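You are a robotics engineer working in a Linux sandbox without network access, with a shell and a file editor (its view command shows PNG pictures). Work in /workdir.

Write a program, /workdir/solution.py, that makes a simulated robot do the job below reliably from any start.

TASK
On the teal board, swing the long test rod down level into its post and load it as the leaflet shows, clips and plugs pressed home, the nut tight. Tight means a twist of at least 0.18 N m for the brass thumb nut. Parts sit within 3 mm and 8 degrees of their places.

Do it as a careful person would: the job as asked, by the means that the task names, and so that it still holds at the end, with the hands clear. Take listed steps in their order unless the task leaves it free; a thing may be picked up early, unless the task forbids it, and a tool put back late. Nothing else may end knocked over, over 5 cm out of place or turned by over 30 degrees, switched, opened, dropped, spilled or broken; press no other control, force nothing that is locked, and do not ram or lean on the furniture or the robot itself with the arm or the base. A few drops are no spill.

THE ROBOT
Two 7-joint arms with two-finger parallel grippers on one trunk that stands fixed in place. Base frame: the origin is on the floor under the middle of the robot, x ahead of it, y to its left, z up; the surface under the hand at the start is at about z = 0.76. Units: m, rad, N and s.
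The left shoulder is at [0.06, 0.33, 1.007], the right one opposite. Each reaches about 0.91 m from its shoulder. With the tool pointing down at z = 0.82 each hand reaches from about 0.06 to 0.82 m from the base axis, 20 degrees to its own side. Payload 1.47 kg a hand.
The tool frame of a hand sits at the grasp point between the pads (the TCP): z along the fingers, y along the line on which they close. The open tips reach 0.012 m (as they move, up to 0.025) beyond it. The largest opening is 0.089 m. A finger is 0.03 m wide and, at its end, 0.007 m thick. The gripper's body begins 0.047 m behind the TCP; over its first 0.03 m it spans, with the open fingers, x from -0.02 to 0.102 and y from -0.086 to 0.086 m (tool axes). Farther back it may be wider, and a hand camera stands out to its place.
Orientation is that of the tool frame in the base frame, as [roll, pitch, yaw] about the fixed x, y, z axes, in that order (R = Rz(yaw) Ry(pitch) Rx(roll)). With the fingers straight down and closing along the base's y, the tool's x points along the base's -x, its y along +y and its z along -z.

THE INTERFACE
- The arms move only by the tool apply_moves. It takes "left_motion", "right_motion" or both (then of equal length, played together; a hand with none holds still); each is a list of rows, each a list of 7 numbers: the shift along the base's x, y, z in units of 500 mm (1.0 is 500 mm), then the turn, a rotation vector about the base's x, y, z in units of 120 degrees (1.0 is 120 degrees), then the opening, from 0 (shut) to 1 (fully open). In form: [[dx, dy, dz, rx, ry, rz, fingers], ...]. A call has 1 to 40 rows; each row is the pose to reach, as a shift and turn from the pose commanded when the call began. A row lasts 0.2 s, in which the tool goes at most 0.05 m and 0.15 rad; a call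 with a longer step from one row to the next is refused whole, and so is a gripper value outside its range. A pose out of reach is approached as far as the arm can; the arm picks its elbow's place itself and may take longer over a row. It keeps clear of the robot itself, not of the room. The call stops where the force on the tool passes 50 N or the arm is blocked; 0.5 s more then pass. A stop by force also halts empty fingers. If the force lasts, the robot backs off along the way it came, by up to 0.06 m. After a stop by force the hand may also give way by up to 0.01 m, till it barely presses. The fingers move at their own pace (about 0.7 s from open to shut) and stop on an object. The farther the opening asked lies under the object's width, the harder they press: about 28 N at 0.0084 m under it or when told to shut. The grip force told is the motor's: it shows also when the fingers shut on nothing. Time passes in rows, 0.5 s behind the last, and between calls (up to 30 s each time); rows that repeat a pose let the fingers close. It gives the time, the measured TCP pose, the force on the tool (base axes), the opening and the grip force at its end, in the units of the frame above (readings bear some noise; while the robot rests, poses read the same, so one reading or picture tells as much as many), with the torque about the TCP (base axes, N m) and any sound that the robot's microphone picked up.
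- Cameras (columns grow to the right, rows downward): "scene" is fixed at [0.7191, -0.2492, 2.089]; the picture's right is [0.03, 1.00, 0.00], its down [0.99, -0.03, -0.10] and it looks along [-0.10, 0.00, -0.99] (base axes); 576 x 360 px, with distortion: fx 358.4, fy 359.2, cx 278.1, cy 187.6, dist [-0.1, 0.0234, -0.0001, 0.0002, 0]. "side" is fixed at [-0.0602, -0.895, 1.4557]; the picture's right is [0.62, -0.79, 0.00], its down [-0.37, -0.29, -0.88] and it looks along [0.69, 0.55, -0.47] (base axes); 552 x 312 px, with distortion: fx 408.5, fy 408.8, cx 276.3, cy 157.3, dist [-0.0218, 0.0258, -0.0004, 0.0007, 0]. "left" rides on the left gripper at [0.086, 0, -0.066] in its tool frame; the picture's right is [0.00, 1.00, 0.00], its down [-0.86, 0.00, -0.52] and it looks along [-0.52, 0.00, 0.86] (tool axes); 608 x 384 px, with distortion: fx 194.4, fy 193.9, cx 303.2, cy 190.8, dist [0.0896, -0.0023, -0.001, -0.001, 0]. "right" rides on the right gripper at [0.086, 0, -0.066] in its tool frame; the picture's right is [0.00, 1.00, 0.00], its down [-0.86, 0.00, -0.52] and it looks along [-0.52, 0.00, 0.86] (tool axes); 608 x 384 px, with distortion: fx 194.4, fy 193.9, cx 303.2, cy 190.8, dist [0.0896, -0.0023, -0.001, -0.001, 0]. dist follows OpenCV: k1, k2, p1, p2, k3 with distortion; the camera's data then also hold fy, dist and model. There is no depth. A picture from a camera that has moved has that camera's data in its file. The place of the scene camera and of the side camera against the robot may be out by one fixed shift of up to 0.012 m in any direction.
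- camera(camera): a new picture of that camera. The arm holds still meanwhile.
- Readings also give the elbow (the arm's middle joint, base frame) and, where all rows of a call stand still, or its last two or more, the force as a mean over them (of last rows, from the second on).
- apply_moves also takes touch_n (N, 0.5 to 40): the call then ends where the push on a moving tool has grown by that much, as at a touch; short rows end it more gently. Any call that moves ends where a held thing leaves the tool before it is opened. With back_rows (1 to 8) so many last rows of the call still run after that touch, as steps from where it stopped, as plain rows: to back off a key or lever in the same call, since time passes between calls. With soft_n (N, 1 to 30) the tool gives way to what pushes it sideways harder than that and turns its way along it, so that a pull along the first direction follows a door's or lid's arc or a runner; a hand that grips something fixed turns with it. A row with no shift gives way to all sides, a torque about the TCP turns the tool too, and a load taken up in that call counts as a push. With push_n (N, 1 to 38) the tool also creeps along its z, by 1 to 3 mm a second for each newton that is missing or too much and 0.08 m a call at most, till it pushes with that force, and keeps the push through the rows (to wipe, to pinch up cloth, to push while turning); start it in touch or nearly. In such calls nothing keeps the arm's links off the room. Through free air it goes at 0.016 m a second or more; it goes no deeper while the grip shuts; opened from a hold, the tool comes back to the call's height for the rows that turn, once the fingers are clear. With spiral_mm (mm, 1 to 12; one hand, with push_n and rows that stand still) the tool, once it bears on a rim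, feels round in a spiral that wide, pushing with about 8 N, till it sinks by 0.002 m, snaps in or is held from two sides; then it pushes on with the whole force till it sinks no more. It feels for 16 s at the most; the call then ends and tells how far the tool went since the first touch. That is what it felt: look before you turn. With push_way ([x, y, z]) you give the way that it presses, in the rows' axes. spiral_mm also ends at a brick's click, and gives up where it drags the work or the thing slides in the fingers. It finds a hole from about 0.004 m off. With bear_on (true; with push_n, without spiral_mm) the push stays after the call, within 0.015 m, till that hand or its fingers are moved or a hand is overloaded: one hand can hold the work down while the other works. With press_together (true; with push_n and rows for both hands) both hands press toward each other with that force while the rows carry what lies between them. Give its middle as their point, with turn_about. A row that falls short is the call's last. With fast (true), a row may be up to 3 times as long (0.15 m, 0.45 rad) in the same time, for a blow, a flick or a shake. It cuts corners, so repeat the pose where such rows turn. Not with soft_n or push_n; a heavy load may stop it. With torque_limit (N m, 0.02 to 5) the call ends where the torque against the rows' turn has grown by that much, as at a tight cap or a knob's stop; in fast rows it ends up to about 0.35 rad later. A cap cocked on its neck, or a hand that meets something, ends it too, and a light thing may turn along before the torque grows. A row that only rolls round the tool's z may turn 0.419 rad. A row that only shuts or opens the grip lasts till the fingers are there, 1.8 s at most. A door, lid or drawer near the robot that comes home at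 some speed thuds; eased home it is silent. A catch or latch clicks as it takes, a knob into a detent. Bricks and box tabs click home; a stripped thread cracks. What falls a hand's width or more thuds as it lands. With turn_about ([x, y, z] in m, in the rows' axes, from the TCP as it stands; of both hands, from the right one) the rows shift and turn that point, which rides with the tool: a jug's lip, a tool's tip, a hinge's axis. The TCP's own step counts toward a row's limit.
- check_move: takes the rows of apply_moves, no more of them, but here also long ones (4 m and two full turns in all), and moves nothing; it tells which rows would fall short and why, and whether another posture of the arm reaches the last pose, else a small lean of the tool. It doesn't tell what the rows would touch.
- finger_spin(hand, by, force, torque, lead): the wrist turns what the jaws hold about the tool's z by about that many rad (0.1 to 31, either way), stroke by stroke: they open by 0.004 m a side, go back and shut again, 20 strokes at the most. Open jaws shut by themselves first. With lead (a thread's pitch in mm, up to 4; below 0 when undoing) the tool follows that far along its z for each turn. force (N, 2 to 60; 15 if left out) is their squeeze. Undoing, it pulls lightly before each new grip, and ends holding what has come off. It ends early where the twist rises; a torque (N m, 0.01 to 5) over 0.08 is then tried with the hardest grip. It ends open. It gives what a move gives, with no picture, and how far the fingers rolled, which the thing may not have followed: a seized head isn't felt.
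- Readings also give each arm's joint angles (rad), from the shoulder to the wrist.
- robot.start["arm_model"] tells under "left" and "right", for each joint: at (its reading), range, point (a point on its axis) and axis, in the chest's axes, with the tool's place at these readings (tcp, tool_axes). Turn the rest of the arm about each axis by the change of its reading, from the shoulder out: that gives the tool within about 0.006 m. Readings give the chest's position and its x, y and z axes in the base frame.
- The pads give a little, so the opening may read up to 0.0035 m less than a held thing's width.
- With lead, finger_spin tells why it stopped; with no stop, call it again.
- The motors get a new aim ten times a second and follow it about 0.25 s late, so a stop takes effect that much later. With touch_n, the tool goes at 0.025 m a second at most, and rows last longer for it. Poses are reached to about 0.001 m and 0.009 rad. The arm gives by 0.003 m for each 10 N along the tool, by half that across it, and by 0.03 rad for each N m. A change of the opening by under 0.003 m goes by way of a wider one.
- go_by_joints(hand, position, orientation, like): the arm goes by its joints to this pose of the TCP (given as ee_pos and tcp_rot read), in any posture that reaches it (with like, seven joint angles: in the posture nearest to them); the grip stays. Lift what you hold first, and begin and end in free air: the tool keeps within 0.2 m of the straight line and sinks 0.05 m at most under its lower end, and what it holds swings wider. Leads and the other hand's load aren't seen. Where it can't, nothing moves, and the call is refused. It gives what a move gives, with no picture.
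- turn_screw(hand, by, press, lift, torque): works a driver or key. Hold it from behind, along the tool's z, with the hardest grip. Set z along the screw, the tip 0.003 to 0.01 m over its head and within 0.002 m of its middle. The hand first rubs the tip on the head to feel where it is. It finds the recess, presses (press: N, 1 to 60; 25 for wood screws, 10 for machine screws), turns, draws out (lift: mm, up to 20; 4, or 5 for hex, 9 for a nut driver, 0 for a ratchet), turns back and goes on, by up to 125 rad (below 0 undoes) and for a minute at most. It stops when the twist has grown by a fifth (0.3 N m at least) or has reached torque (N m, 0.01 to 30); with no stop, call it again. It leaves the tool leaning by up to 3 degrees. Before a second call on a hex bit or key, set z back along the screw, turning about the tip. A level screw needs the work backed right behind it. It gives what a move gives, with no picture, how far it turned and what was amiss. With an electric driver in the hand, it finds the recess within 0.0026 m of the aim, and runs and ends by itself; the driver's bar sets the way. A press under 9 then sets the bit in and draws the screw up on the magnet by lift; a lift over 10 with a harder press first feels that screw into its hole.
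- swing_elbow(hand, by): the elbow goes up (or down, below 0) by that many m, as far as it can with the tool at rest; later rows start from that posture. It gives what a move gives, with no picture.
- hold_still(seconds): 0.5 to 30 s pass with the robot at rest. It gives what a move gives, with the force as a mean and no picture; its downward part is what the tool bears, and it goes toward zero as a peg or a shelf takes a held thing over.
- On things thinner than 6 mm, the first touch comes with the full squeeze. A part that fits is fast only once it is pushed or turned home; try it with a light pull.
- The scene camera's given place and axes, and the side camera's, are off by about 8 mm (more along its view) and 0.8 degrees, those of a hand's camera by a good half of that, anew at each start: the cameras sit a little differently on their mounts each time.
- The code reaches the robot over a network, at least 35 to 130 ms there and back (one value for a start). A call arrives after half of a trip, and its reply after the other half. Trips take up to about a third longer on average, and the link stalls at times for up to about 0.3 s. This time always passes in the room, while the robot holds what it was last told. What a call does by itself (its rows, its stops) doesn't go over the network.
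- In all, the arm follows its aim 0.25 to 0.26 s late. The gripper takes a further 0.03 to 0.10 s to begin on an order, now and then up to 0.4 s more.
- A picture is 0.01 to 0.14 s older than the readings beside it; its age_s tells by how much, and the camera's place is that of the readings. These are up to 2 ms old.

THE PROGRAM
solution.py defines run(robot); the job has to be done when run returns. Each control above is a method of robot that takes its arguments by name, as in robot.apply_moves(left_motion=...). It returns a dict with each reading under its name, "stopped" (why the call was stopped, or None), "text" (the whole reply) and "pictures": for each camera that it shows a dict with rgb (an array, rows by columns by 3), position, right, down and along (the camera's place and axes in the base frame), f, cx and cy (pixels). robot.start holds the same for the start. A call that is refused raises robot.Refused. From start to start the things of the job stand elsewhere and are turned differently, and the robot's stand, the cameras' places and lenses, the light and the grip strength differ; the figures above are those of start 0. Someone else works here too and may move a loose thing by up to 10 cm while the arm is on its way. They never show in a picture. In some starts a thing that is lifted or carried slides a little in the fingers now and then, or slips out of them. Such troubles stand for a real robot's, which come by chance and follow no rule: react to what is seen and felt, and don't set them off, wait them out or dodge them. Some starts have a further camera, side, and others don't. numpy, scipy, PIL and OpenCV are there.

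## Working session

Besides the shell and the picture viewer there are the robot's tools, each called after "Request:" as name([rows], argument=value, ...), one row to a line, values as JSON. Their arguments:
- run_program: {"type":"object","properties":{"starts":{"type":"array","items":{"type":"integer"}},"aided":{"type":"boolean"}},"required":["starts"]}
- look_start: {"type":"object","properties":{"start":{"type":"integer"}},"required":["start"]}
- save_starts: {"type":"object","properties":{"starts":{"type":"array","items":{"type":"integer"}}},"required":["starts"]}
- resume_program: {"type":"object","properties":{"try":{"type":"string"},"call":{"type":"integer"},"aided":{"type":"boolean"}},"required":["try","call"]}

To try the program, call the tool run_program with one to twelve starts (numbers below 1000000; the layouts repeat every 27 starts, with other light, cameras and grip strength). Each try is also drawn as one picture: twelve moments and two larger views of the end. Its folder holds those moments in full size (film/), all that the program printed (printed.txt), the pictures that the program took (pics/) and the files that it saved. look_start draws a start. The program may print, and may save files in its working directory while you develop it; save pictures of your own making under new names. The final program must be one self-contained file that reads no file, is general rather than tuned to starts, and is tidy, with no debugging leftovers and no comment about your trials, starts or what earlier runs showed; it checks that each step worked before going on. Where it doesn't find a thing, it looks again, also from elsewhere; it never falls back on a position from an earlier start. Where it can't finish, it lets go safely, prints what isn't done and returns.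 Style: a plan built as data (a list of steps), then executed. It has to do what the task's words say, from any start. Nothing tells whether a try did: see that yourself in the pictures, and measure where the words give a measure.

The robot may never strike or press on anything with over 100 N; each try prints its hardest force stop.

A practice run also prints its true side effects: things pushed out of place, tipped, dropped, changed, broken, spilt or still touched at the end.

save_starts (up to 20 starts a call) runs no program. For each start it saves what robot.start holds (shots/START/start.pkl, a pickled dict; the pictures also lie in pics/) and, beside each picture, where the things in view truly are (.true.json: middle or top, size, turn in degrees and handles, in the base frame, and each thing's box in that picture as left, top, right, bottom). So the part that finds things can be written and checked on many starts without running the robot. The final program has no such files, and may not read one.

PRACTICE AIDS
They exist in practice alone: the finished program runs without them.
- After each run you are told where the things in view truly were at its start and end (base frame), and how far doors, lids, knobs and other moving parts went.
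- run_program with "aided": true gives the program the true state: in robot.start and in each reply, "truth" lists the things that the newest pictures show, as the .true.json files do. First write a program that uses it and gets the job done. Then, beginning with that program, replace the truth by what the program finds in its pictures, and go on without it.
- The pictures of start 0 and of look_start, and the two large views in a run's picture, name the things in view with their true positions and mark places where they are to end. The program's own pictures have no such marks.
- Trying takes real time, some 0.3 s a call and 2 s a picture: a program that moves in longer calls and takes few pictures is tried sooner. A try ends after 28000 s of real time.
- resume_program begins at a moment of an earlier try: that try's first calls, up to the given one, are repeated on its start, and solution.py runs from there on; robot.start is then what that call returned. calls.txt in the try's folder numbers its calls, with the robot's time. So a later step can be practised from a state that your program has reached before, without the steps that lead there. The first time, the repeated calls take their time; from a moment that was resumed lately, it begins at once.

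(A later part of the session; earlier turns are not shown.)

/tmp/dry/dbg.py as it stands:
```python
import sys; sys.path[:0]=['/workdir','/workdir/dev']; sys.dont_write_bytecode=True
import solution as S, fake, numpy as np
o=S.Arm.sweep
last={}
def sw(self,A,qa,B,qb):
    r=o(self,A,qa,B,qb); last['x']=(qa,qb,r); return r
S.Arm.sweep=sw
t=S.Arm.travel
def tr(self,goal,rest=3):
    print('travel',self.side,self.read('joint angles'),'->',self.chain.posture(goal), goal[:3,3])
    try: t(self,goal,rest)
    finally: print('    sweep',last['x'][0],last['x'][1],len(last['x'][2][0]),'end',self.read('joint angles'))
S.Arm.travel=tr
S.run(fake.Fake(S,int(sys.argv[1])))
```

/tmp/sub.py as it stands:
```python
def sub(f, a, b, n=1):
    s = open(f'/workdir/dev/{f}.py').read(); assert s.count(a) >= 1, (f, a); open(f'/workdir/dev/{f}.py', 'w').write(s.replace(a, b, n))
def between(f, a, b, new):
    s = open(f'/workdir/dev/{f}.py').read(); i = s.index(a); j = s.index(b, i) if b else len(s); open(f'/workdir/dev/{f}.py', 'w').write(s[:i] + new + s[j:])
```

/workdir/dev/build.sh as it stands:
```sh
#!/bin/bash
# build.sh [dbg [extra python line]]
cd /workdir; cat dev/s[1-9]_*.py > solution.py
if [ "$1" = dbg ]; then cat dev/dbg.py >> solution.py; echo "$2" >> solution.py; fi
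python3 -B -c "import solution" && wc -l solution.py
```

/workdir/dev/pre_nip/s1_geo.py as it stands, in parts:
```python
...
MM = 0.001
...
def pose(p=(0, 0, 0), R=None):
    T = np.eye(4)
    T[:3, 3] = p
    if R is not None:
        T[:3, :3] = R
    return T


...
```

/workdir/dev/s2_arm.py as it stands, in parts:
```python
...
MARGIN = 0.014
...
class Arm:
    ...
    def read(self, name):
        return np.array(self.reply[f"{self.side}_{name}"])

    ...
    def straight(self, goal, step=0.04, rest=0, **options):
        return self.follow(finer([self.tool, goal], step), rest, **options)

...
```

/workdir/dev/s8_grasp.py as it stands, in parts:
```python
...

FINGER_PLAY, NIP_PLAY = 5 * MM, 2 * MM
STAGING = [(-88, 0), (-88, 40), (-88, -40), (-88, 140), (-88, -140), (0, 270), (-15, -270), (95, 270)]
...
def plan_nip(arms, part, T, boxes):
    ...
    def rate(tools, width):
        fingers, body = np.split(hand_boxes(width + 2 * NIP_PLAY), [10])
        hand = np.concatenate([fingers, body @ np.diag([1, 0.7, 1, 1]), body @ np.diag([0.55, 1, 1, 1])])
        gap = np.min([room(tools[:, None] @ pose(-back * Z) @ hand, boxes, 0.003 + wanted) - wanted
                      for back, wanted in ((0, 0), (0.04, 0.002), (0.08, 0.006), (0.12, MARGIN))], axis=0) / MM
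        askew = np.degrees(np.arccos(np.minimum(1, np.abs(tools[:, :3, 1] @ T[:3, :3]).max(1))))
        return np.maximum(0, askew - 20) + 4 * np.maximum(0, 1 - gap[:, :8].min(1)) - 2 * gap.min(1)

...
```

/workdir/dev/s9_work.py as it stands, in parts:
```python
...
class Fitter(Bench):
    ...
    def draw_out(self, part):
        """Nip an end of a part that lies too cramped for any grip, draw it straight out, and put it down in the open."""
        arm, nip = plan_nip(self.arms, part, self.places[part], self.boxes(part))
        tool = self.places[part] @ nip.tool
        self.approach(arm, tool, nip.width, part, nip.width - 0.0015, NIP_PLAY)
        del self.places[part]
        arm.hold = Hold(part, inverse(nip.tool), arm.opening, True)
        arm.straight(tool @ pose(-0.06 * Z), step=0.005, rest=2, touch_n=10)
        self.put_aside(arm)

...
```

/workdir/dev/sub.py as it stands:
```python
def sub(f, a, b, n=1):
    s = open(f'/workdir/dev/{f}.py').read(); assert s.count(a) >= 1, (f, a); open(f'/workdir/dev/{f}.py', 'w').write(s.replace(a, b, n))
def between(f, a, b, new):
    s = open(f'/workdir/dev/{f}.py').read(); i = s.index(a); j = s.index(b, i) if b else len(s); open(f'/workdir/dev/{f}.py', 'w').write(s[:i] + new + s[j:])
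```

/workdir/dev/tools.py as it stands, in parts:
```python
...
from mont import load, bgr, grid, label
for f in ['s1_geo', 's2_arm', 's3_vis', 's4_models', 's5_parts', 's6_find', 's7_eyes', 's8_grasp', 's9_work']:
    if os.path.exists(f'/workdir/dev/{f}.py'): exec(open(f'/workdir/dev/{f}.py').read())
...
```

```bash
cd /workdir; python3 - <<'E'
exec(open('/workdir/dev/sub.py').read())
sub('s8_grasp','FINGER_PLAY, NIP_PLAY = 5 * MM, 2 * MM','FINGER_PLAY, NIP_PLAY, NIP_WAY = 5 * MM, 2 * MM, 0.12')
sub('s8_grasp','((0, 0), (0.04, 0.002), (0.08, 0.006), (0.12, MARGIN))','zip(np.linspace(0, NIP_WAY, 4), (0, 0.002, 0.006, MARGIN))')
sub('s9_work','arm.straight(tool @ pose(-0.06 * Z), step=0.005','arm.straight(tool @ pose(-NIP_WAY * Z), step=0.005')
E
dev/build.sh dbg
```

```text
2253 solution.py
```

Request:
run_program(starts=[273,300,327,354], aided=true)

```text
start 273: the program ran to its end; ended at 1474 s after 590 calls; force stops 0; side effects: none; picture: runs/039_start273/film.png
truly, at the start (base frame, m): large test weight middle [0.451, 0.316, 0.778], turned -99.0 degrees; medium test weight middle [0.292, 0.244, 0.772], turned 30.0 degrees; small test weight middle [0.335, 0.333, 0.777], turned -71.0 degrees; forked rest post middle [0.475, -0.24, 0.814], turned -90.0 degrees; weight saddle middle [0.319, 0.037, 0.807], turned 128.0 degrees; brass thumb nut middle [0.334, -0.319, 0.772], turned 179.0 degrees; clip-on bubble level middle [0.287, -0.213, 0.774], turned 90.0 degrees; power link plug middle [0.587, -0.12, 0.779], turned 124.0 degrees; long test rod middle [0.465, -0.03, 0.977], turned to 54.8 degrees (shut 0.0, open 55.0); torque stand middle [0.48, 0.02, 0.882], turned -90.0 degrees; torque test kit board middle [0.445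, 0.02, 0.775], turned -90.0 degrees; red motor switch middle [0.638, -0.211, 0.878], turned to 12.0 degrees (shut -12.0, open 12.0); black switch box middle [0.638, -0.21, 0.865], turned -90.0 degrees; red crocodile clip middle [0.759, -0.078, 0.963], turned -85.0 degrees; red battery lead middle [0.693, -0.05, 0.88]
truly, at the end (base frame, m): large test weight middle [0.465, 0.165, 0.879], turned 125.0 degrees; medium test weight middle [0.465, 0.165, 0.891], turned -126.0 degrees; small test weight middle [0.465, 0.165, 0.901], turned -96.0 degrees; forked rest post middle [0.465, 0.095, 0.82], turned -90.0 degrees; weight saddle middle [0.465, 0.165, 0.884], turned 90.0 degrees; brass thumb nut middle [0.465, 0.165, 0.913], turned -59.0 degrees; clip-on bubble level middle [0.465, 0.025, 0.868], turned 90.0 degrees; power link plug middle [0.425, -0.146, 0.798], turned -89.0 degrees
truly, parts that move: long test rod turns from 0 (shut) to 55 (open) degrees: 54.8 at the start, -0.1 to 54.8 on the way, -0.1 at the end; red motor switch turns from -12 (shut) to 12 (open) degrees: 12 at the start, 12 to 12 on the way, 12 at the end; yellow pointer turns from 0 (shut) to 140 (open) degrees: 97 at the start, 97 to 97 on the way, 97 at the end
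trouble (press the rest post into its socket): the rest post slipped out of the fingers
trouble (press the power plug into its socket): the power plug is no longer where it was
trouble (press the power plug into its socket): the power plug slipped out of the fingers
trouble (press the power plug into its socket): the power plug slipped out of the fingers

start 300: the program ran to its end; ended at 1679 s after 674 calls; force stops 0; side effects: none; picture: runs/039_start300/film.png
truly, at the start (base frame, m): large test weight middle [0.451, 0.316, 0.778], turned -99.0 degrees; medium test weight middle [0.292, 0.244, 0.772], turned 30.0 degrees; small test weight middle [0.335, 0.333, 0.777], turned -71.0 degrees; forked rest post middle [0.475, -0.24, 0.814], turned -90.0 degrees; weight saddle middle [0.319, 0.037, 0.807], turned 128.0 degrees; brass thumb nut middle [0.334, -0.319, 0.772], turned 179.0 degrees; clip-on bubble level middle [0.287, -0.213, 0.774], turned 90.0 degrees; power link plug middle [0.587, -0.12, 0.779], turned 124.0 degrees; long test rod middle [0.465, -0.03, 0.977], turned to 54.8 degrees (shut 0.0, open 55.0); torque stand middle [0.48, 0.02, 0.882], turned -90.0 degrees; red motor switch middle [0.638, -0.211, 0.878], turned to 12.0 degrees (shut -12.0, open 12.0); black switch box middle [0.638, -0.21, 0.865], turned -90.0 degrees; red crocodile clip middle [0.759, -0.078, 0.963], turned -85.0 degrees; red battery lead middle [0.693, -0.05, 0.88]; torque test kit board middle [0.445, 0.02, 0.775], turned -90.0 degrees
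truly, at the end (base frame, m): large test weight middle [0.465, 0.165, 0.879], turned 113.0 degrees; medium test weight middle [0.465, 0.165, 0.891], turned -83.0 degrees; small test weight middle [0.465, 0.165, 0.901], turned -39.0 degrees; forked rest post middle [0.465, 0.095, 0.82], turned 89.0 degrees; weight saddle middle [0.465, 0.165, 0.884], turned -90.0 degrees; brass thumb nut middle [0.465, 0.165, 0.913], turned -61.0 degrees; clip-on bubble level middle [0.465, 0.025, 0.868], turned 90.0 degrees; power link plug middle [0.425, -0.146, 0.798], turned 91.0 degrees
truly, parts that move: long test rod turns from 0 (shut) to 55 (open) degrees: 54.8 at the start, -0.1 to 54.8 on the way, -0.1 at the end; red motor switch turns from -12 (shut) to 12 (open) degrees: 12 at the start, 12 to 12 on the way, 12 at the end; yellow pointer turns from 0 (shut) to 140 (open) degrees: 97 at the start, 97 to 97 on the way, 97 at the end
trouble (press the rest post into its socket): the rest post slipped out of the fingers
trouble (clip the saddle onto the rod's end): the weight saddle has slid in the fingers
trouble (put the small weight on it): the small weight slipped out of the fingers
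trouble (press the power plug into its socket): the power plug is no longer where it was

start 327: the program ran to its end; ended at 1648 s after 622 calls; force stops 0; side effects: none; picture: runs/039_start327/film.png
truly, at the start (base frame, m): large test weight middle [0.451, 0.316, 0.778], turned -99.0 degrees; medium test weight middle [0.292, 0.244, 0.772], turned 30.0 degrees; small test weight middle [0.335, 0.333, 0.777], turned -71.0 degrees; forked rest post middle [0.475, -0.24, 0.814], turned -90.0 degrees; weight saddle middle [0.319, 0.037, 0.807], turned 128.0 degrees; brass thumb nut middle [0.334, -0.319, 0.772], turned 179.0 degrees; clip-on bubble level middle [0.287, -0.213, 0.774], turned 90.0 degrees; power link plug middle [0.587, -0.119, 0.779], turned 124.0 degrees; long test rod middle [0.465, -0.03, 0.977], turned to 54.8 degrees (shut 0.0, open 55.0); torque stand middle [0.48, 0.02, 0.882], turned -90.0 degrees; torque test kit board middle [0.445, 0.02, 0.775], turned -90.0 degrees; red motor switch middle [0.638, -0.21, 0.878], turned to 12.0 degrees (shut -12.0, open 12.0); black switch box middle [0.638, -0.21, 0.865], turned -90.0 degrees; red battery lead middle [0.693, -0.05, 0.88]; red crocodile clip middle [0.759, -0.078, 0.963], turned -85.0 degrees
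truly, at the end (base frame, m): large test weight middle [0.465, 0.164, 0.879], turned 175.0 degrees; medium test weight middle [0.465, 0.165, 0.891], turned -81.0 degrees; small test weight middle [0.465, 0.165, 0.901], turned -97.0 degrees; forked rest post middle [0.465, 0.095, 0.82], turned -90.0 degrees; weight saddle middle [0.465, 0.165, 0.884], turned -90.0 degrees; brass thumb nut middle [0.465, 0.165, 0.913], turned -71.0 degrees; clip-on bubble level middle [0.465, 0.025, 0.868], turned 90.0 degrees; power link plug middle [0.425, -0.146, 0.798], turned 90.0 degrees
truly, parts that move: long test rod turns from 0 (shut) to 55 (open) degrees: 54.8 at the start, -0.1 to 54.8 on the way, -0.1 at the end; red motor switch turns from -12 (shut) to 12 (open) degrees: 12 at the start, 12 to 12 on the way, 12 at the end; yellow pointer turns from 0 (shut) to 140 (open) degrees: 97 at the start, 97 to 97 on the way, 97 at the end
trouble (put the large weight on the saddle): the large weight slipped out of the fingers
trouble (press the power plug into its socket): something is in the fingers' way
trouble (press the power plug into its socket): no free way for the right hand
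trouble (press the power plug into its socket): the power plug is no longer where it was
trouble (press the power plug into its socket): something is in the fingers' way

start 354: the program ran to its end; ended at 1224 s after 498 calls; force stops 0; side effects: none; picture: runs/039_start354/film.png
truly, at the start (base frame, m): large test weight middle [0.451, 0.316, 0.778], turned -99.0 degrees; medium test weight middle [0.292, 0.244, 0.772], turned 30.0 degrees; small test weight middle [0.335, 0.333, 0.777], turned -71.0 degrees; forked rest post middle [0.475, -0.24, 0.814], turned -90.0 degrees; weight saddle middle [0.319, 0.037, 0.807], turned 128.0 degrees; brass thumb nut middle [0.334, -0.319, 0.772], turned 179.0 degrees; clip-on bubble level middle [0.287, -0.213, 0.774], turned 90.0 degrees; power link plug middle [0.587, -0.12, 0.779], turned 124.0 degrees; long test rod middle [0.465, -0.03, 0.977], turned to 54.8 degrees (shut 0.0, open 55.0); torque stand middle [0.48, 0.02, 0.882], turned -90.0 degrees; torque test kit board middle [0.445, 0.02, 0.775], turned -90.0 degrees; red motor switch middle [0.638, -0.211, 0.878], turned to 12.0 degrees (shut -12.0, open 12.0); black switch box middle [0.638, -0.21, 0.865], turned -90.0 degrees; red battery lead middle [0.693, -0.05, 0.88]; red crocodile clip middle [0.759, -0.078, 0.963], turned -85.0 degrees; torque test leaflet middle [0.732, 0.321, 0.893], turned -94.0 degrees
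truly, at the end (base frame, m): large test weight middle [0.464, 0.165, 0.879], turned -117.0 degrees; medium test weight middle [0.465, 0.165, 0.891], turned -79.0 degrees; small test weight middle [0.465, 0.165, 0.901], turned -88.0 degrees; forked rest post middle [0.465, 0.095, 0.82], turned -90.0 degrees; weight saddle middle [0.465, 0.165, 0.884], turned 90.0 degrees; brass thumb nut middle [0.465, 0.165, 0.913], turned -68.0 degrees; clip-on bubble level middle [0.465, 0.025, 0.868], turned 90.0 degrees; power link plug middle [0.425, -0.146, 0.798], turned 90.0 degrees
truly, parts that move: long test rod turns from 0 (shut) to 55 (open) degrees: 54.8 at the start, -0.1 to 54.8 on the way, -0.1 at the end; red motor switch turns from -12 (shut) to 12 (open) degrees: 12 at the start, 12 to 12 on the way, 12 at the end; yellow pointer turns from 0 (shut) to 140 (open) degrees: 97 at the start, 97 to 97 on the way, 97 at the end
```

```bash
cd /workdir; for d in runs/039_*; do echo "== $d"; sed -n '/done: tighten/,$p' $d/debug.txt | grep -v "confirm\|swing" | cut -c1-170; done
```

```text
== runs/039_start273
done: tighten the thumb nut
  [1067 #432 p78] inspect power plug [ 150. -131.  773.] tilt 59 -> [ 143. -139.  777.] tilt 116 0.73,0.74 TRUE-est [1.  0.5 0.7] tilt -2
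  [1067 #432 p78] nip right [335.07  28.87 -57.75   0.03  -0.01] 0.006
trouble (press the power plug into its socket): the power plug is no longer where it was
  [1142 #447 p81] inspect power plug [ 143. -139.  777.] tilt 116 -> [ 143. -140.  777.] tilt 115 0.76,0.75 TRUE-est [1.1 0.8 0.7] tilt -1
  [1142 #447 p81] nip right [335.03  27.92 -57.33   0.03  -0.01] 0.006
  [1204 #464 p83] approached w3.7 [-0.2  0.6  1. ]
  [1211 #467 p83] route 102 rows, risk max 0.22
  [1243 #477 p83] right {} F [-1.2  0.2  0.4] w0.1 [-88.  32. 817.] tilt 148 | stopped in row 7 (right hand): the held thing left the tool; the commanded pose is now the 
trouble (press the power plug into its socket): the power plug slipped out of the fingers
  [1263 #488 p86] inspect power plug [-88.  32. 792.] tilt 148 -> [-115.   37.  779.] tilt 90 1.13,0.93 TRUE-est [-0.1 -0.6 -1.4] tilt +0
  [1263 #488 p86] plan  right 1.3 [ 90.  -90.    0.    3.5] stage [-88.  -0. 778.] tilt 90
  [1291 #501 p88] approached w27.8 [0.2 1.2 0.3]
  [1293 #503 p89] hold moved 0.4 0.76 w27.8 TRUE-est [-0.5 -0.1  1.2] tilt +0
  [1293 #503 p89] route 28 rows, risk max 0.12
  [1299 #505 p89] right {} F [ 0.4 -1.2 -0.2] w0.2 [-89.   1. 802.] tilt 90 | stopped in row 9 (right hand): the held thing left the tool; the commanded pose is now the m
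trouble (press the power plug into its socket): the power plug slipped out of the fingers
  [1314 #512 p91] inspect power plug [-89.   1. 778.] tilt 90 -> [-89.   1. 779.] tilt 92 1.02,1.00 TRUE-est [ 0.6  0.5 -1.4] tilt -2
  [1314 #512 p91] plan  right 1.5 [270.  -90.    0.    3.5] stage [-88.  -0. 778.] tilt 90
  [1342 #526 p93] approached w28.4 [0.2 0.3 1.4]
  [1344 #528 p94] hold moved 0.3 0.78 w28.4 TRUE-est [-0.8  0.1  1.5] tilt -2
  [1344 #528 p94] route 19 rows, risk max 0.05
  [1356 #535 p95] hold moved 0.0 0.79 w27.9 TRUE-est [-0.   0.1  0.7] tilt -2
  [1363 #540 p95] right {'touch_n': 3} F [ 0.3 -0.1  1.5] w27.9 [-88.   1. 780.] tilt 90 | stopped in row 4 (right hand): the force on the tool changed by as much as was 
  [1378 #547 p97] inspect power plug [-88.   1. 780.] tilt 90 -> [-88.   0. 779.] tilt 91 1.05,0.95 TRUE-est [-0.3 -0.1 -1.4] tilt -1
  [1378 #547 p97] plan  left 5.6 [90.  52.5 -9.   0. ] direct
  [1416 #564 p99] approached w28.2 [0.4 0.9 0.5]
  [1418 #566 p100] hold moved 1.1 0.82 w28.2 TRUE-est [1.1 0.6 1.5] tilt -1
  [1418 #566 p100] route 46 rows, risk max 0.10
  [1437 #575 p101] hold moved 0.1 1.03 w28.2 TRUE-est [-0.3  0.1  2.5] tilt +1
  [1441 #578 p101] left {'touch_n': 3} F [ 0.6 -0.1 -0.3] w28.2 seat+[-0.29 -0.8  12.29] a0.2 | stopped in row 4 (left hand): the force on the tool changed by as much as 
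  [1444 #579 p101] left {'push_n': 12, 'spiral_mm': 4} F [ 0.4  0.7 -0.2] w28.2 seat+[-0.77 -0.5   6.58] a1.9 | the left tool went since the first touch: [-0.0011, -0.000
  [1448 #582 p102] seen in seat True seat+[-0.47 -0.59 -0.  ] a0.0 0.95 TRUE-est [ 1.1 -0.3  5. ] tilt +1
  [1460 #586 p102] left {'touch_n': 4} F [0.  0.6 0.6] w0.0 [ -22.9  -165.07  845.8 ] | stopped in row 6 (left hand): the force on the tool changed by as much as was aske
  [1465 #587 p102] left {'push_n': 25} F [-7.2 10.8 25.2] w0.0 [ -22.3  -165.67  841.  ] | heard: snap
  [1466 #589 p103] seen in seat True seat+[ 0.8  -0.06  0.  ] a0.0 0.95 TRUE-est [-0.2 -0.8 -0. ] tilt +0
done: press the power plug into its socket
done: take the hands clear
== runs/039_start300
done: tighten the thumb nut
  [1280 #527 p85] inspect power plug [ 150. -131.  773.] tilt 58 -> [ 143. -139.  778.] tilt 116 0.78,0.73 TRUE-est [0.3 0.6 0.4] tilt -2
  [1280 #527 p85] nip right [334.51  29.4  -58.03   0.03  -0.01] 0.006
trouble (press the power plug into its socket): the power plug is no longer where it was
  [1360 #545 p88] inspect power plug [ 143. -139.  778.] tilt 116 -> [ 143. -139.  778.] tilt 116 0.80,0.75 TRUE-est [0.4 0.8 0. ] tilt -2
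  [1360 #545 p88] nip right [334.05  28.2  -57.43   0.03  -0.01] 0.006
  [1425 #563 p90] approached w3.1 [0.4 0.4 1.2]
  [1432 #566 p90] route 100 rows, risk max 0.22
  [1470 #579 p90] right {'touch_n': 3} F [ 0.4 -0.4  0.2] w2.9 [-87.  -1. 792.] tilt 116 | stopped in row 4 (right hand): the force on the tool changed by as much as was 
  [1489 #586 p92] inspect power plug [-87.  -1. 789.] tilt 116 -> [-93.   7. 780.] tilt 92 0.91,1.10 TRUE-est [-0.2  0.1 -1.7] tilt -2
  [1489 #586 p92] plan  left 1.7 [90.  90.   0.   3.5] stage [-88.   0. 778.] tilt 90
  [1526 #602 p94] approached w28.1 [ 0.1 -0.5  0.5]
  [1528 #604 p95] hold moved 0.9 0.83 w28.1 TRUE-est [-0.4  0.1 -0.2] tilt -2
  [1528 #604 p95] route 21 rows, risk max 0.06
  [1542 #612 p96] hold moved 0.5 0.96 w28.1 TRUE-est [0.6 0.6 0.6] tilt -2
  [1550 #617 p96] left {'touch_n': 3} F [-0.5 -0.1  0.6] w28.1 [-88.   0. 780.] tilt 90 | stopped in row 5 (left hand): the force on the tool changed by as much as was as
  [1572 #625 p98] inspect power plug [-88.   0. 780.] tilt 90 -> [-89.  -0. 779.] tilt 91 1.16,0.94 TRUE-est [-0.1  0.3 -1.3] tilt -1
  [1572 #625 p98] plan  left 5.3 [90. 45. -9.  0.] direct
  [1611 #642 p100] approached w28.5 [0.3 0.4 0.6]
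  [1613 #644 p101] hold moved 0.0 1.23 w28.5 TRUE-est [0.8 0.5 0.8] tilt -1
  [1613 #644 p101] route 50 rows, risk max 0.10
  [1637 #656 p102] hold moved 1.4 1.18 w28.3 TRUE-est [-1.2  0.   2.9] tilt +2
  [1645 #661 p102] left {'touch_n': 3} F [0.  0.6 0. ] w28.3 seat+[-0.02 -0.28 14.26] a0.1 | stopped in row 3 (left hand): the force on the tool changed by as much as was
  [1648 #662 p102] left {'push_n': 12, 'spiral_mm': 4} F [ 0.7 -0.3  0.4] w28.3 seat+[-1.56 -0.23  6.8 ] a2.8 | the left tool went since the first touch: [-0.0023, 0.0001
  [1652 #665 p103] seen in seat True seat+[-0.48  0.15 -0.  ] a0.0 0.85 TRUE-est [-0.2  0.1  4. ] tilt +2
  [1664 #669 p103] left {'touch_n': 4} F [-0.3 -0.6  0.3] w0.0 [ -23.21 -164.32  845.5 ] | stopped in row 7 (left hand): the force on the tool changed by as much as was a
  [1669 #670 p103] left {'push_n': 25} F [-5.6  9.1 25.5] w0.0 [ -22.11 -165.22  840.8 ] | heard: snap
  [1670 #672 p104] seen in seat True seat+[0.32 0.23 0.  ] a0.0 1.00 TRUE-est [-0. -1. -0.] tilt +0
done: press the power plug into its socket
done: take the hands clear
== runs/039_start327
done: tighten the thumb nut
  [1038 #426 p70] inspect power plug [ 150. -131.  773.] tilt 61 -> [ 143. -140.  777.] tilt 116 0.78,0.74 TRUE-est [0.5 0.5 0.6] tilt -2
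  [1038 #426 p70] nip right [334.78  27.72 -57.63   0.03  -0.01] 0.006
  [1094 #437 p71] right {'touch_n': 4} F [-0.5  0.   0.6] w9.9 [ 114.67 -183.21  814.9 ] | stopped in row 2 (right hand): the force on the tool changed by as much as was 
trouble (press the power plug into its socket): something is in the fingers' way
  [1123 #449 p74] inspect power plug [ 143. -140.  777.] tilt 116 -> [ 143. -140.  777.] tilt 116 0.77,0.73 TRUE-est [0.2 0.5 0.6] tilt -2
  [1123 #449 p74] nip right [138.84 -36.06  53.37  -0.02  -0.02] 0.006
trouble (press the power plug into its socket): no free way for the right hand
  [1176 #457 p76] inspect power plug [ 143. -140.  777.] tilt 116 -> [ 143. -139.  777.] tilt 116 0.79,0.73 TRUE-est [0.3 0.3 1.1] tilt -2
  [1176 #457 p76] nip right [335.32  28.5  -57.59   0.03  -0.01] 0.006
trouble (press the power plug into its socket): the power plug is no longer where it was
  [1255 #475 p79] inspect power plug [ 143. -139.  777.] tilt 116 -> [ 143. -140.  777.] tilt 116 0.78,0.73 TRUE-est [0.4 0.6 0.6] tilt -2
  [1255 #475 p79] nip right [334.72  27.64 -57.2    0.03  -0.01] 0.006
  [1309 #485 p80] right {'touch_n': 4} F [0.1 0.1 0.4] w10.2 [ 114.87 -175.01  810.9 ] | stopped in row 2 (right hand): the force on the tool changed by as much as was as
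trouble (press the power plug into its socket): something is in the fingers' way
  [1338 #497 p83] inspect power plug [ 143. -140.  777.] tilt 116 -> [ 143. -140.  778.] tilt 116 0.78,0.73 TRUE-est [0.4 0.6 0.4] tilt -2
  [1338 #497 p83] nip right [334.62  29.17 -57.89   0.03  -0.01] 0.006
  [1403 #515 p85] approached w3.5 [0.8 0.7 2. ]
  [1410 #518 p85] route 103 rows, risk max 0.21
  [1451 #532 p85] right {'touch_n': 3} F [ 0.8 -0.2 -0.2] w3.1 [-87.   1. 793.] tilt 116 | stopped in row 4 (right hand): the force on the tool changed by as much as was 
  [1470 #539 p87] inspect power plug [-87.   1. 789.] tilt 116 -> [-95.  10. 779.] tilt 93 0.91,0.96 TRUE-est [ 0.7 -0.3 -0.9] tilt -3
  [1470 #539 p87] plan  left 1.8 [90.  90.   0.   3.5] stage [-88.   0. 778.] tilt 90
  [1504 #555 p89] approached w28.1 [-0.6  0.4 -0.1]
  [1506 #557 p90] hold moved 2.3 0.76 w28.1 TRUE-est [0.4 0.3 2.4] tilt -3
  [1506 #557 p90] route 23 rows, risk max 0.06
  [1521 #566 p91] hold moved 1.3 0.84 w28.1 TRUE-est [ 0.3 -0.2  1.7] tilt -3
  [1528 #571 p91] left {'touch_n': 3} F [-1.1 -0.3  0.8] w28.1 [-88.   0. 780.] tilt 90 | stopped in row 4 (left hand): the force on the tool changed by as much as was as
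  [1545 #578 p93] inspect power plug [-88.   0. 780.] tilt 90 -> [-89.  -0. 779.] tilt 92 0.97,0.88 TRUE-est [ 0.6  0.  -1.4] tilt -2
  [1545 #578 p93] plan  left 5.7 [90.  52.5 -9.   0. ] direct
  [1580 #594 p95] approached w28.5 [-1.1  0.1  1.4]
  [1582 #596 p96] hold moved 0.2 0.73 w28.5 TRUE-est [ 0.1 -0.1  0.8] tilt -2
  [1582 #596 p96] route 51 rows, risk max 0.10
  [1604 #607 p97] hold moved 0.3 0.76 w28.5 TRUE-est [ 0.3 -0.2  0.5] tilt +2
  [1608 #609 p97] left {'touch_n': 3} F [-0.5  0.5  0. ] w28.5 seat+[ 0.95 -0.31 11.91] a0.2 | stopped in row 4 (left hand): the force on the tool changed by as much as w
  [1616 #610 p97] left {'push_n': 12, 'spiral_mm': 4} F [-0.6 -0.6  1. ] w28.5 seat+[-3.97 -0.84  5.72] a8.6 | the left tool went since the first touch: [-0.0069, 0.0014,
  [1620 #613 p98] seen in seat True seat+[-0.19 -0.48  4.  ] a0.0 1.08 TRUE-est [0.2 0.5 2. ] tilt +1
  [1634 #618 p98] left {'touch_n': 4} F [-0.7 -0.3 -0.1] w0.0 [ -22.13 -163.81  847.5 ] | stopped in row 5 (left hand): the force on the tool changed by as much as was as
  [1638 #619 p98] left {'push_n': 25} F [-6.1 10.6 25.6] w0.0 [ -21.03 -164.91  841.2 ] | heard: snap
  [1639 #621 p99] seen in seat True seat+[ 0.23 -0.1   0.  ] a0.0 0.91 TRUE-est [-0.2 -0.9 -0. ] tilt +0
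done: press the power plug into its socket
done: take the hands clear
== runs/039_start354
done: tighten the thumb nut
  [934 #378 p63] inspect power plug [ 142. -139.  778.] tilt 116 -> [ 143. -139.  778.] tilt 116 0.77,0.75 TRUE-est [0.2 0.7 0. ] tilt -2
  [934 #378 p63] nip right [138.83 -36.16  53.9   -0.02  -0.02] 0.006
  [993 #394 p65] approached w2.6 [1.1 0.5 1.8]
  [1000 #397 p65] route 100 rows, risk max 0.18
  [1033 #408 p65] right {'touch_n': 3} F [ 0.2  0.8 -0.4] w2.6 [-90.   0. 796.] tilt 116 | stopped in row 3 (right hand): the force on the tool changed by as much as was 
  [1053 #416 p67] inspect power plug [-90.   0. 789.] tilt 116 -> [-93.  12. 778.] tilt 90 0.99,0.98 TRUE-est [-0.1  0.4  0.1] tilt -0
  [1053 #416 p67] plan  right 1.4 [270.  -90.    0.    3.5] stage [-88.   0. 778.] tilt 90
  [1080 #430 p69] approached w28.0 [-0.3 -0.3 -0.2]
  [1082 #432 p70] hold moved 0.2 0.89 w28.0 TRUE-est [-0.2  0.2 -0.1] tilt -0
  [1082 #432 p70] route 18 rows, risk max 0.06
  [1094 #439 p71] hold moved 0.1 0.82 w28.0 TRUE-est [-0.  -0.1 -0.3] tilt -0
  [1101 #444 p71] right {'touch_n': 3} F [ 0.2 -0.2 -0.2] w28.0 [-88.   1. 778.] tilt 90 | stopped in row 5 (right hand): the force on the tool changed by as much as was 
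  [1116 #451 p73] inspect power plug [-88.   1. 778.] tilt 90 -> [-88.   1. 778.] tilt 90 0.99,0.92 TRUE-est [-0.5 -0.4  0.1] tilt -0
  [1116 #451 p73] plan  left 5.6 [90.  52.5 -9.   0. ] direct
  [1156 #469 p75] approached w28.0 [ 0.   0.4 -0.1]
  [1158 #471 p76] hold moved 1.0 0.86 w28.0 TRUE-est [0.3 0.  0.8] tilt -0
  [1158 #471 p76] route 45 rows, risk max 0.10
  [1179 #481 p77] hold moved 0.2 1.18 w28.0 TRUE-est [ 0.1  0.4 -0.1] tilt -0
  [1186 #486 p77] left {'touch_n': 3} F [ 0.4 -2.4 -2.7] w28.0 seat+[-0.24 -0.32  6.9 ] a0.3 | stopped in row 5 (left hand): the force on the tool changed by as much as w
  [1194 #487 p77] left {'push_n': 12, 'spiral_mm': 4} F [ 0.1 -0.1 -2. ] w28.0 seat+[-0.6  -0.08  1.23] a2.0 | the left tool went since the first touch: [-0.0008, 0.0013,
  [1198 #490 p78] seen in seat True seat+[-0.54  0.04 -0.  ] a0.0 0.79 TRUE-est [0.5 0.2 1. ] tilt +2
  [1210 #494 p78] left {'touch_n': 4} F [ 0.  -0.5 -0.7] w0.0 [ -22.94 -162.85  842.2 ] | stopped in row 6 (left hand): the force on the tool changed by as much as was as
  [1215 #495 p78] left {'push_n': 25} F [-6.2  9.2 24.1] w0.0 [ -22.14 -164.05  841.  ] | 
  [1216 #497 p79] seen in seat True seat+[-0.03 -0.27 -0.  ] a0.0 1.06 TRUE-est [ 0.  -0.5  0. ] tilt +0
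done: press the power plug into its socket
done: take the hands clear
```

```bash
cd /workdir; ls dev; cat dev/build.sh; grep -n "def draw_out" -A70 dev/s9_work.py
```

```text
build.sh
c1.py
c2.py
c3.py
cal5.py
closea.pk
closeb.pk
d1.py
d2.py
d3.py
d4.py
data.py
dbg.py
dims.py
ex1.py
ex2.py
ex3.py
ex4.py
ex6.py
ex7.py
ex8.py
ex_nut.py
f1.py
f2.py
f3.py
f4.py
f5.py
fake.py
g1.py
g10.py
g10.sh
g11.py
g12.py
g13.py
g14.py
g15.py
g16.py
g17.py
g18.py
g19.py
g2.py
g20.py
g21.py
g22.py
g23.py
g24.py
g25.py
g3.py
g30.py
g31.py
g32.py
g33.py
g34.py
g35.py
g4.py
g5.py
g6.py
g7.py
g8.py
g9.py
gw.py
h1.py
h2.py
h3.py
h4.py
h5.py
h6.py
l1.py
l2.py
lg.py
lib0.py
lib1.py
m1.py
m2.py
m3.py
m4.py
m5.py
m6.py
m7.py
m9.py
mont.py
old_s8_024.txt
old_s8_drag.txt
old_s8_grid.txt
old_s9_024.txt
old_s9_drag.txt
plan3.txt
plan4.txt
plan5.txt
pre_nip
r1.py
r2.py
r3.py
r4.py
rake_s4_models.txt
rake_s7_eyes.txt
rake_s8_grasp.txt
rake_s9_work.txt
s1_geo.py
s2_arm.py
s3_vis.py
s4_models.py
s5_parts.py
s6_find.py
s7_eyes.py
s8_grasp.py
s9_work.py
show4.py
sol_017.py
sol_018.py
sol_021.py
sol_023.py
sol_026.py
sol_031.py
st1.py
st2.py
st3.py
sub.py
t1.py
t2.py
tools.py
tr.sh
truths.py
v1.py
v2.py
w1.py
w2.py
w3.py
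#!/bin/bash
# build.sh [dbg [extra python line]]
cd /workdir; cat dev/s[1-9]_*.py > solution.py
if [ "$1" = dbg ]; then cat dev/dbg.py >> solution.py; echo "$2" >> solution.py; fi
python3 -B -c "import solution" && wc -l solution.py
59:    def draw_out(self, part):
60-        """Nip an end of a part that lies too cramped for any grip, draw it straight out, and put it down in the open."""
61-        arm, nip = plan_nip(self.arms, part, self.places[part], self.boxes(part))
62-        tool = self.places[part] @ nip.tool
63-        self.approach(arm, tool, nip.width, part, nip.width - 0.0015, NIP_PLAY)
64-        del self.places[part]
65-        arm.hold = Hold(part, inverse(nip.tool), arm.opening, True)
66-        arm.straight(tool @ pose(-NIP_WAY * Z), step=0.005, rest=2, touch_n=10)
67-        self.put_aside(arm)
68-
69-    def rise(self, arm, most, step):
70-        """Go straight up, as far as there is room."""
71-        hand, boxes = arm.tool @ hand_boxes(arm.opening), self.boxes()
72-        least = min(MM, gaps(hand, boxes).min())
73-        heights = np.arange(0.006, most + MM, 0.004)
74-        heights = itertools.takewhile(lambda h: gaps(shifted(hand, h * Z), boxes).min() >= least, heights)
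75-        arm.straight(shifted(arm.tool, max(heights, default=0.004) * Z), step=step, rest=2)
76-
77-    def still_held(self, arm):
78-        """Raise if the part has left the fingers and must lie below, or has slid and may hang from its very top."""
79-        hold = arm.hold
80-        if arm.emptied:
81-            below, arm.hold = resting(hold.part, self.board, (arm.tool @ hold.T)[None])[0], None
82-            arm.fingers(hold.width)
83-            self.rise(arm, 0.07, 0.02)
84-            self.places[hold.part] = below
85-            raise Trouble(f"the {hold.part.name} slipped out of the fingers")
86-        if arm.lost_grip:
87-            top, tips = apply(arm.tool @ hold.T, hold.part.shape.hull)[:, 2].max(), apply(arm.tool, tip_reach(0) * Z)[2]
88-            drop = max(0.0, top - tips)
89-            arm.hold = Hold(hold.part, inverse(arm.tool) @ shifted(arm.tool @ hold.T, -drop * Z), arm.opening, True)
90-            self.rise(arm, drop, 0.01)
91-            raise Trouble(f"the {hold.part.name} has slid in the fingers")
92-
93-    def carry(self, arm, tool):
94-        """Take the held part to a tool pose, slowly and low over the board, so that it could not fall far."""
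95-        try:
96-            arm.travel(tool, preferred=functools.partial(low_route, arm, self.board))
97-        finally:
98-            self.still_held(arm)
99-
100-    def check_hold(self, arm):
101-        """See how the part sits between the pads now; returns how far it is from where it was thought to be."""
102-        self.still_held(arm)
103-        if arm.hold.rough:
104-            return 0.0
105-        part, picture = arm.hold.part, self.picture(arm)
106-        expected = picture.carrier @ arm.hold.T
107-        T = fit_in_hand(picture, part, expected)
108-        if shown(picture, part, T) < 0.4:
109-            return 0.0
110-        arm.hold.T = inverse(picture.carrier) @ T
111-        return np.linalg.norm(apply(T, part.shape.hull) - apply(expected, part.shape.hull), axis=1).max()
112-
113-    def hover(self, arm, goal, height):
114-        """Bring the held part to a height above a goal pose; returns the tool's pose for the goal itself."""
115-        for _ in range(4):
116-            tool = goal @ inverse(arm.hold.T)
117-            above = shifted(tool, height * Z)
118-            distance, angle = apart(arm.tool, above)
119-            if distance > 0.006 or angle > 6:
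120-                if gaps(shifted(tool, (arm.hold.part.proud + 0.004) * Z) @ hand_boxes(arm.opening), self.boxes()).min() < 0:
121-                    raise Trouble(f"the {arm.hold.part.name} sits badly in the fingers")
122-                self.carry(arm, above)
123-            arm.settle(above)
124-            if self.check_hold(arm) < 0.0015:
125-                tool = goal @ inverse(arm.hold.T)
126-                arm.settle(shifted(tool, height * Z))
127-                return tool
128-        raise Trouble(f"the {arm.hold.part.name} does not stay put in the fingers")
129-
```

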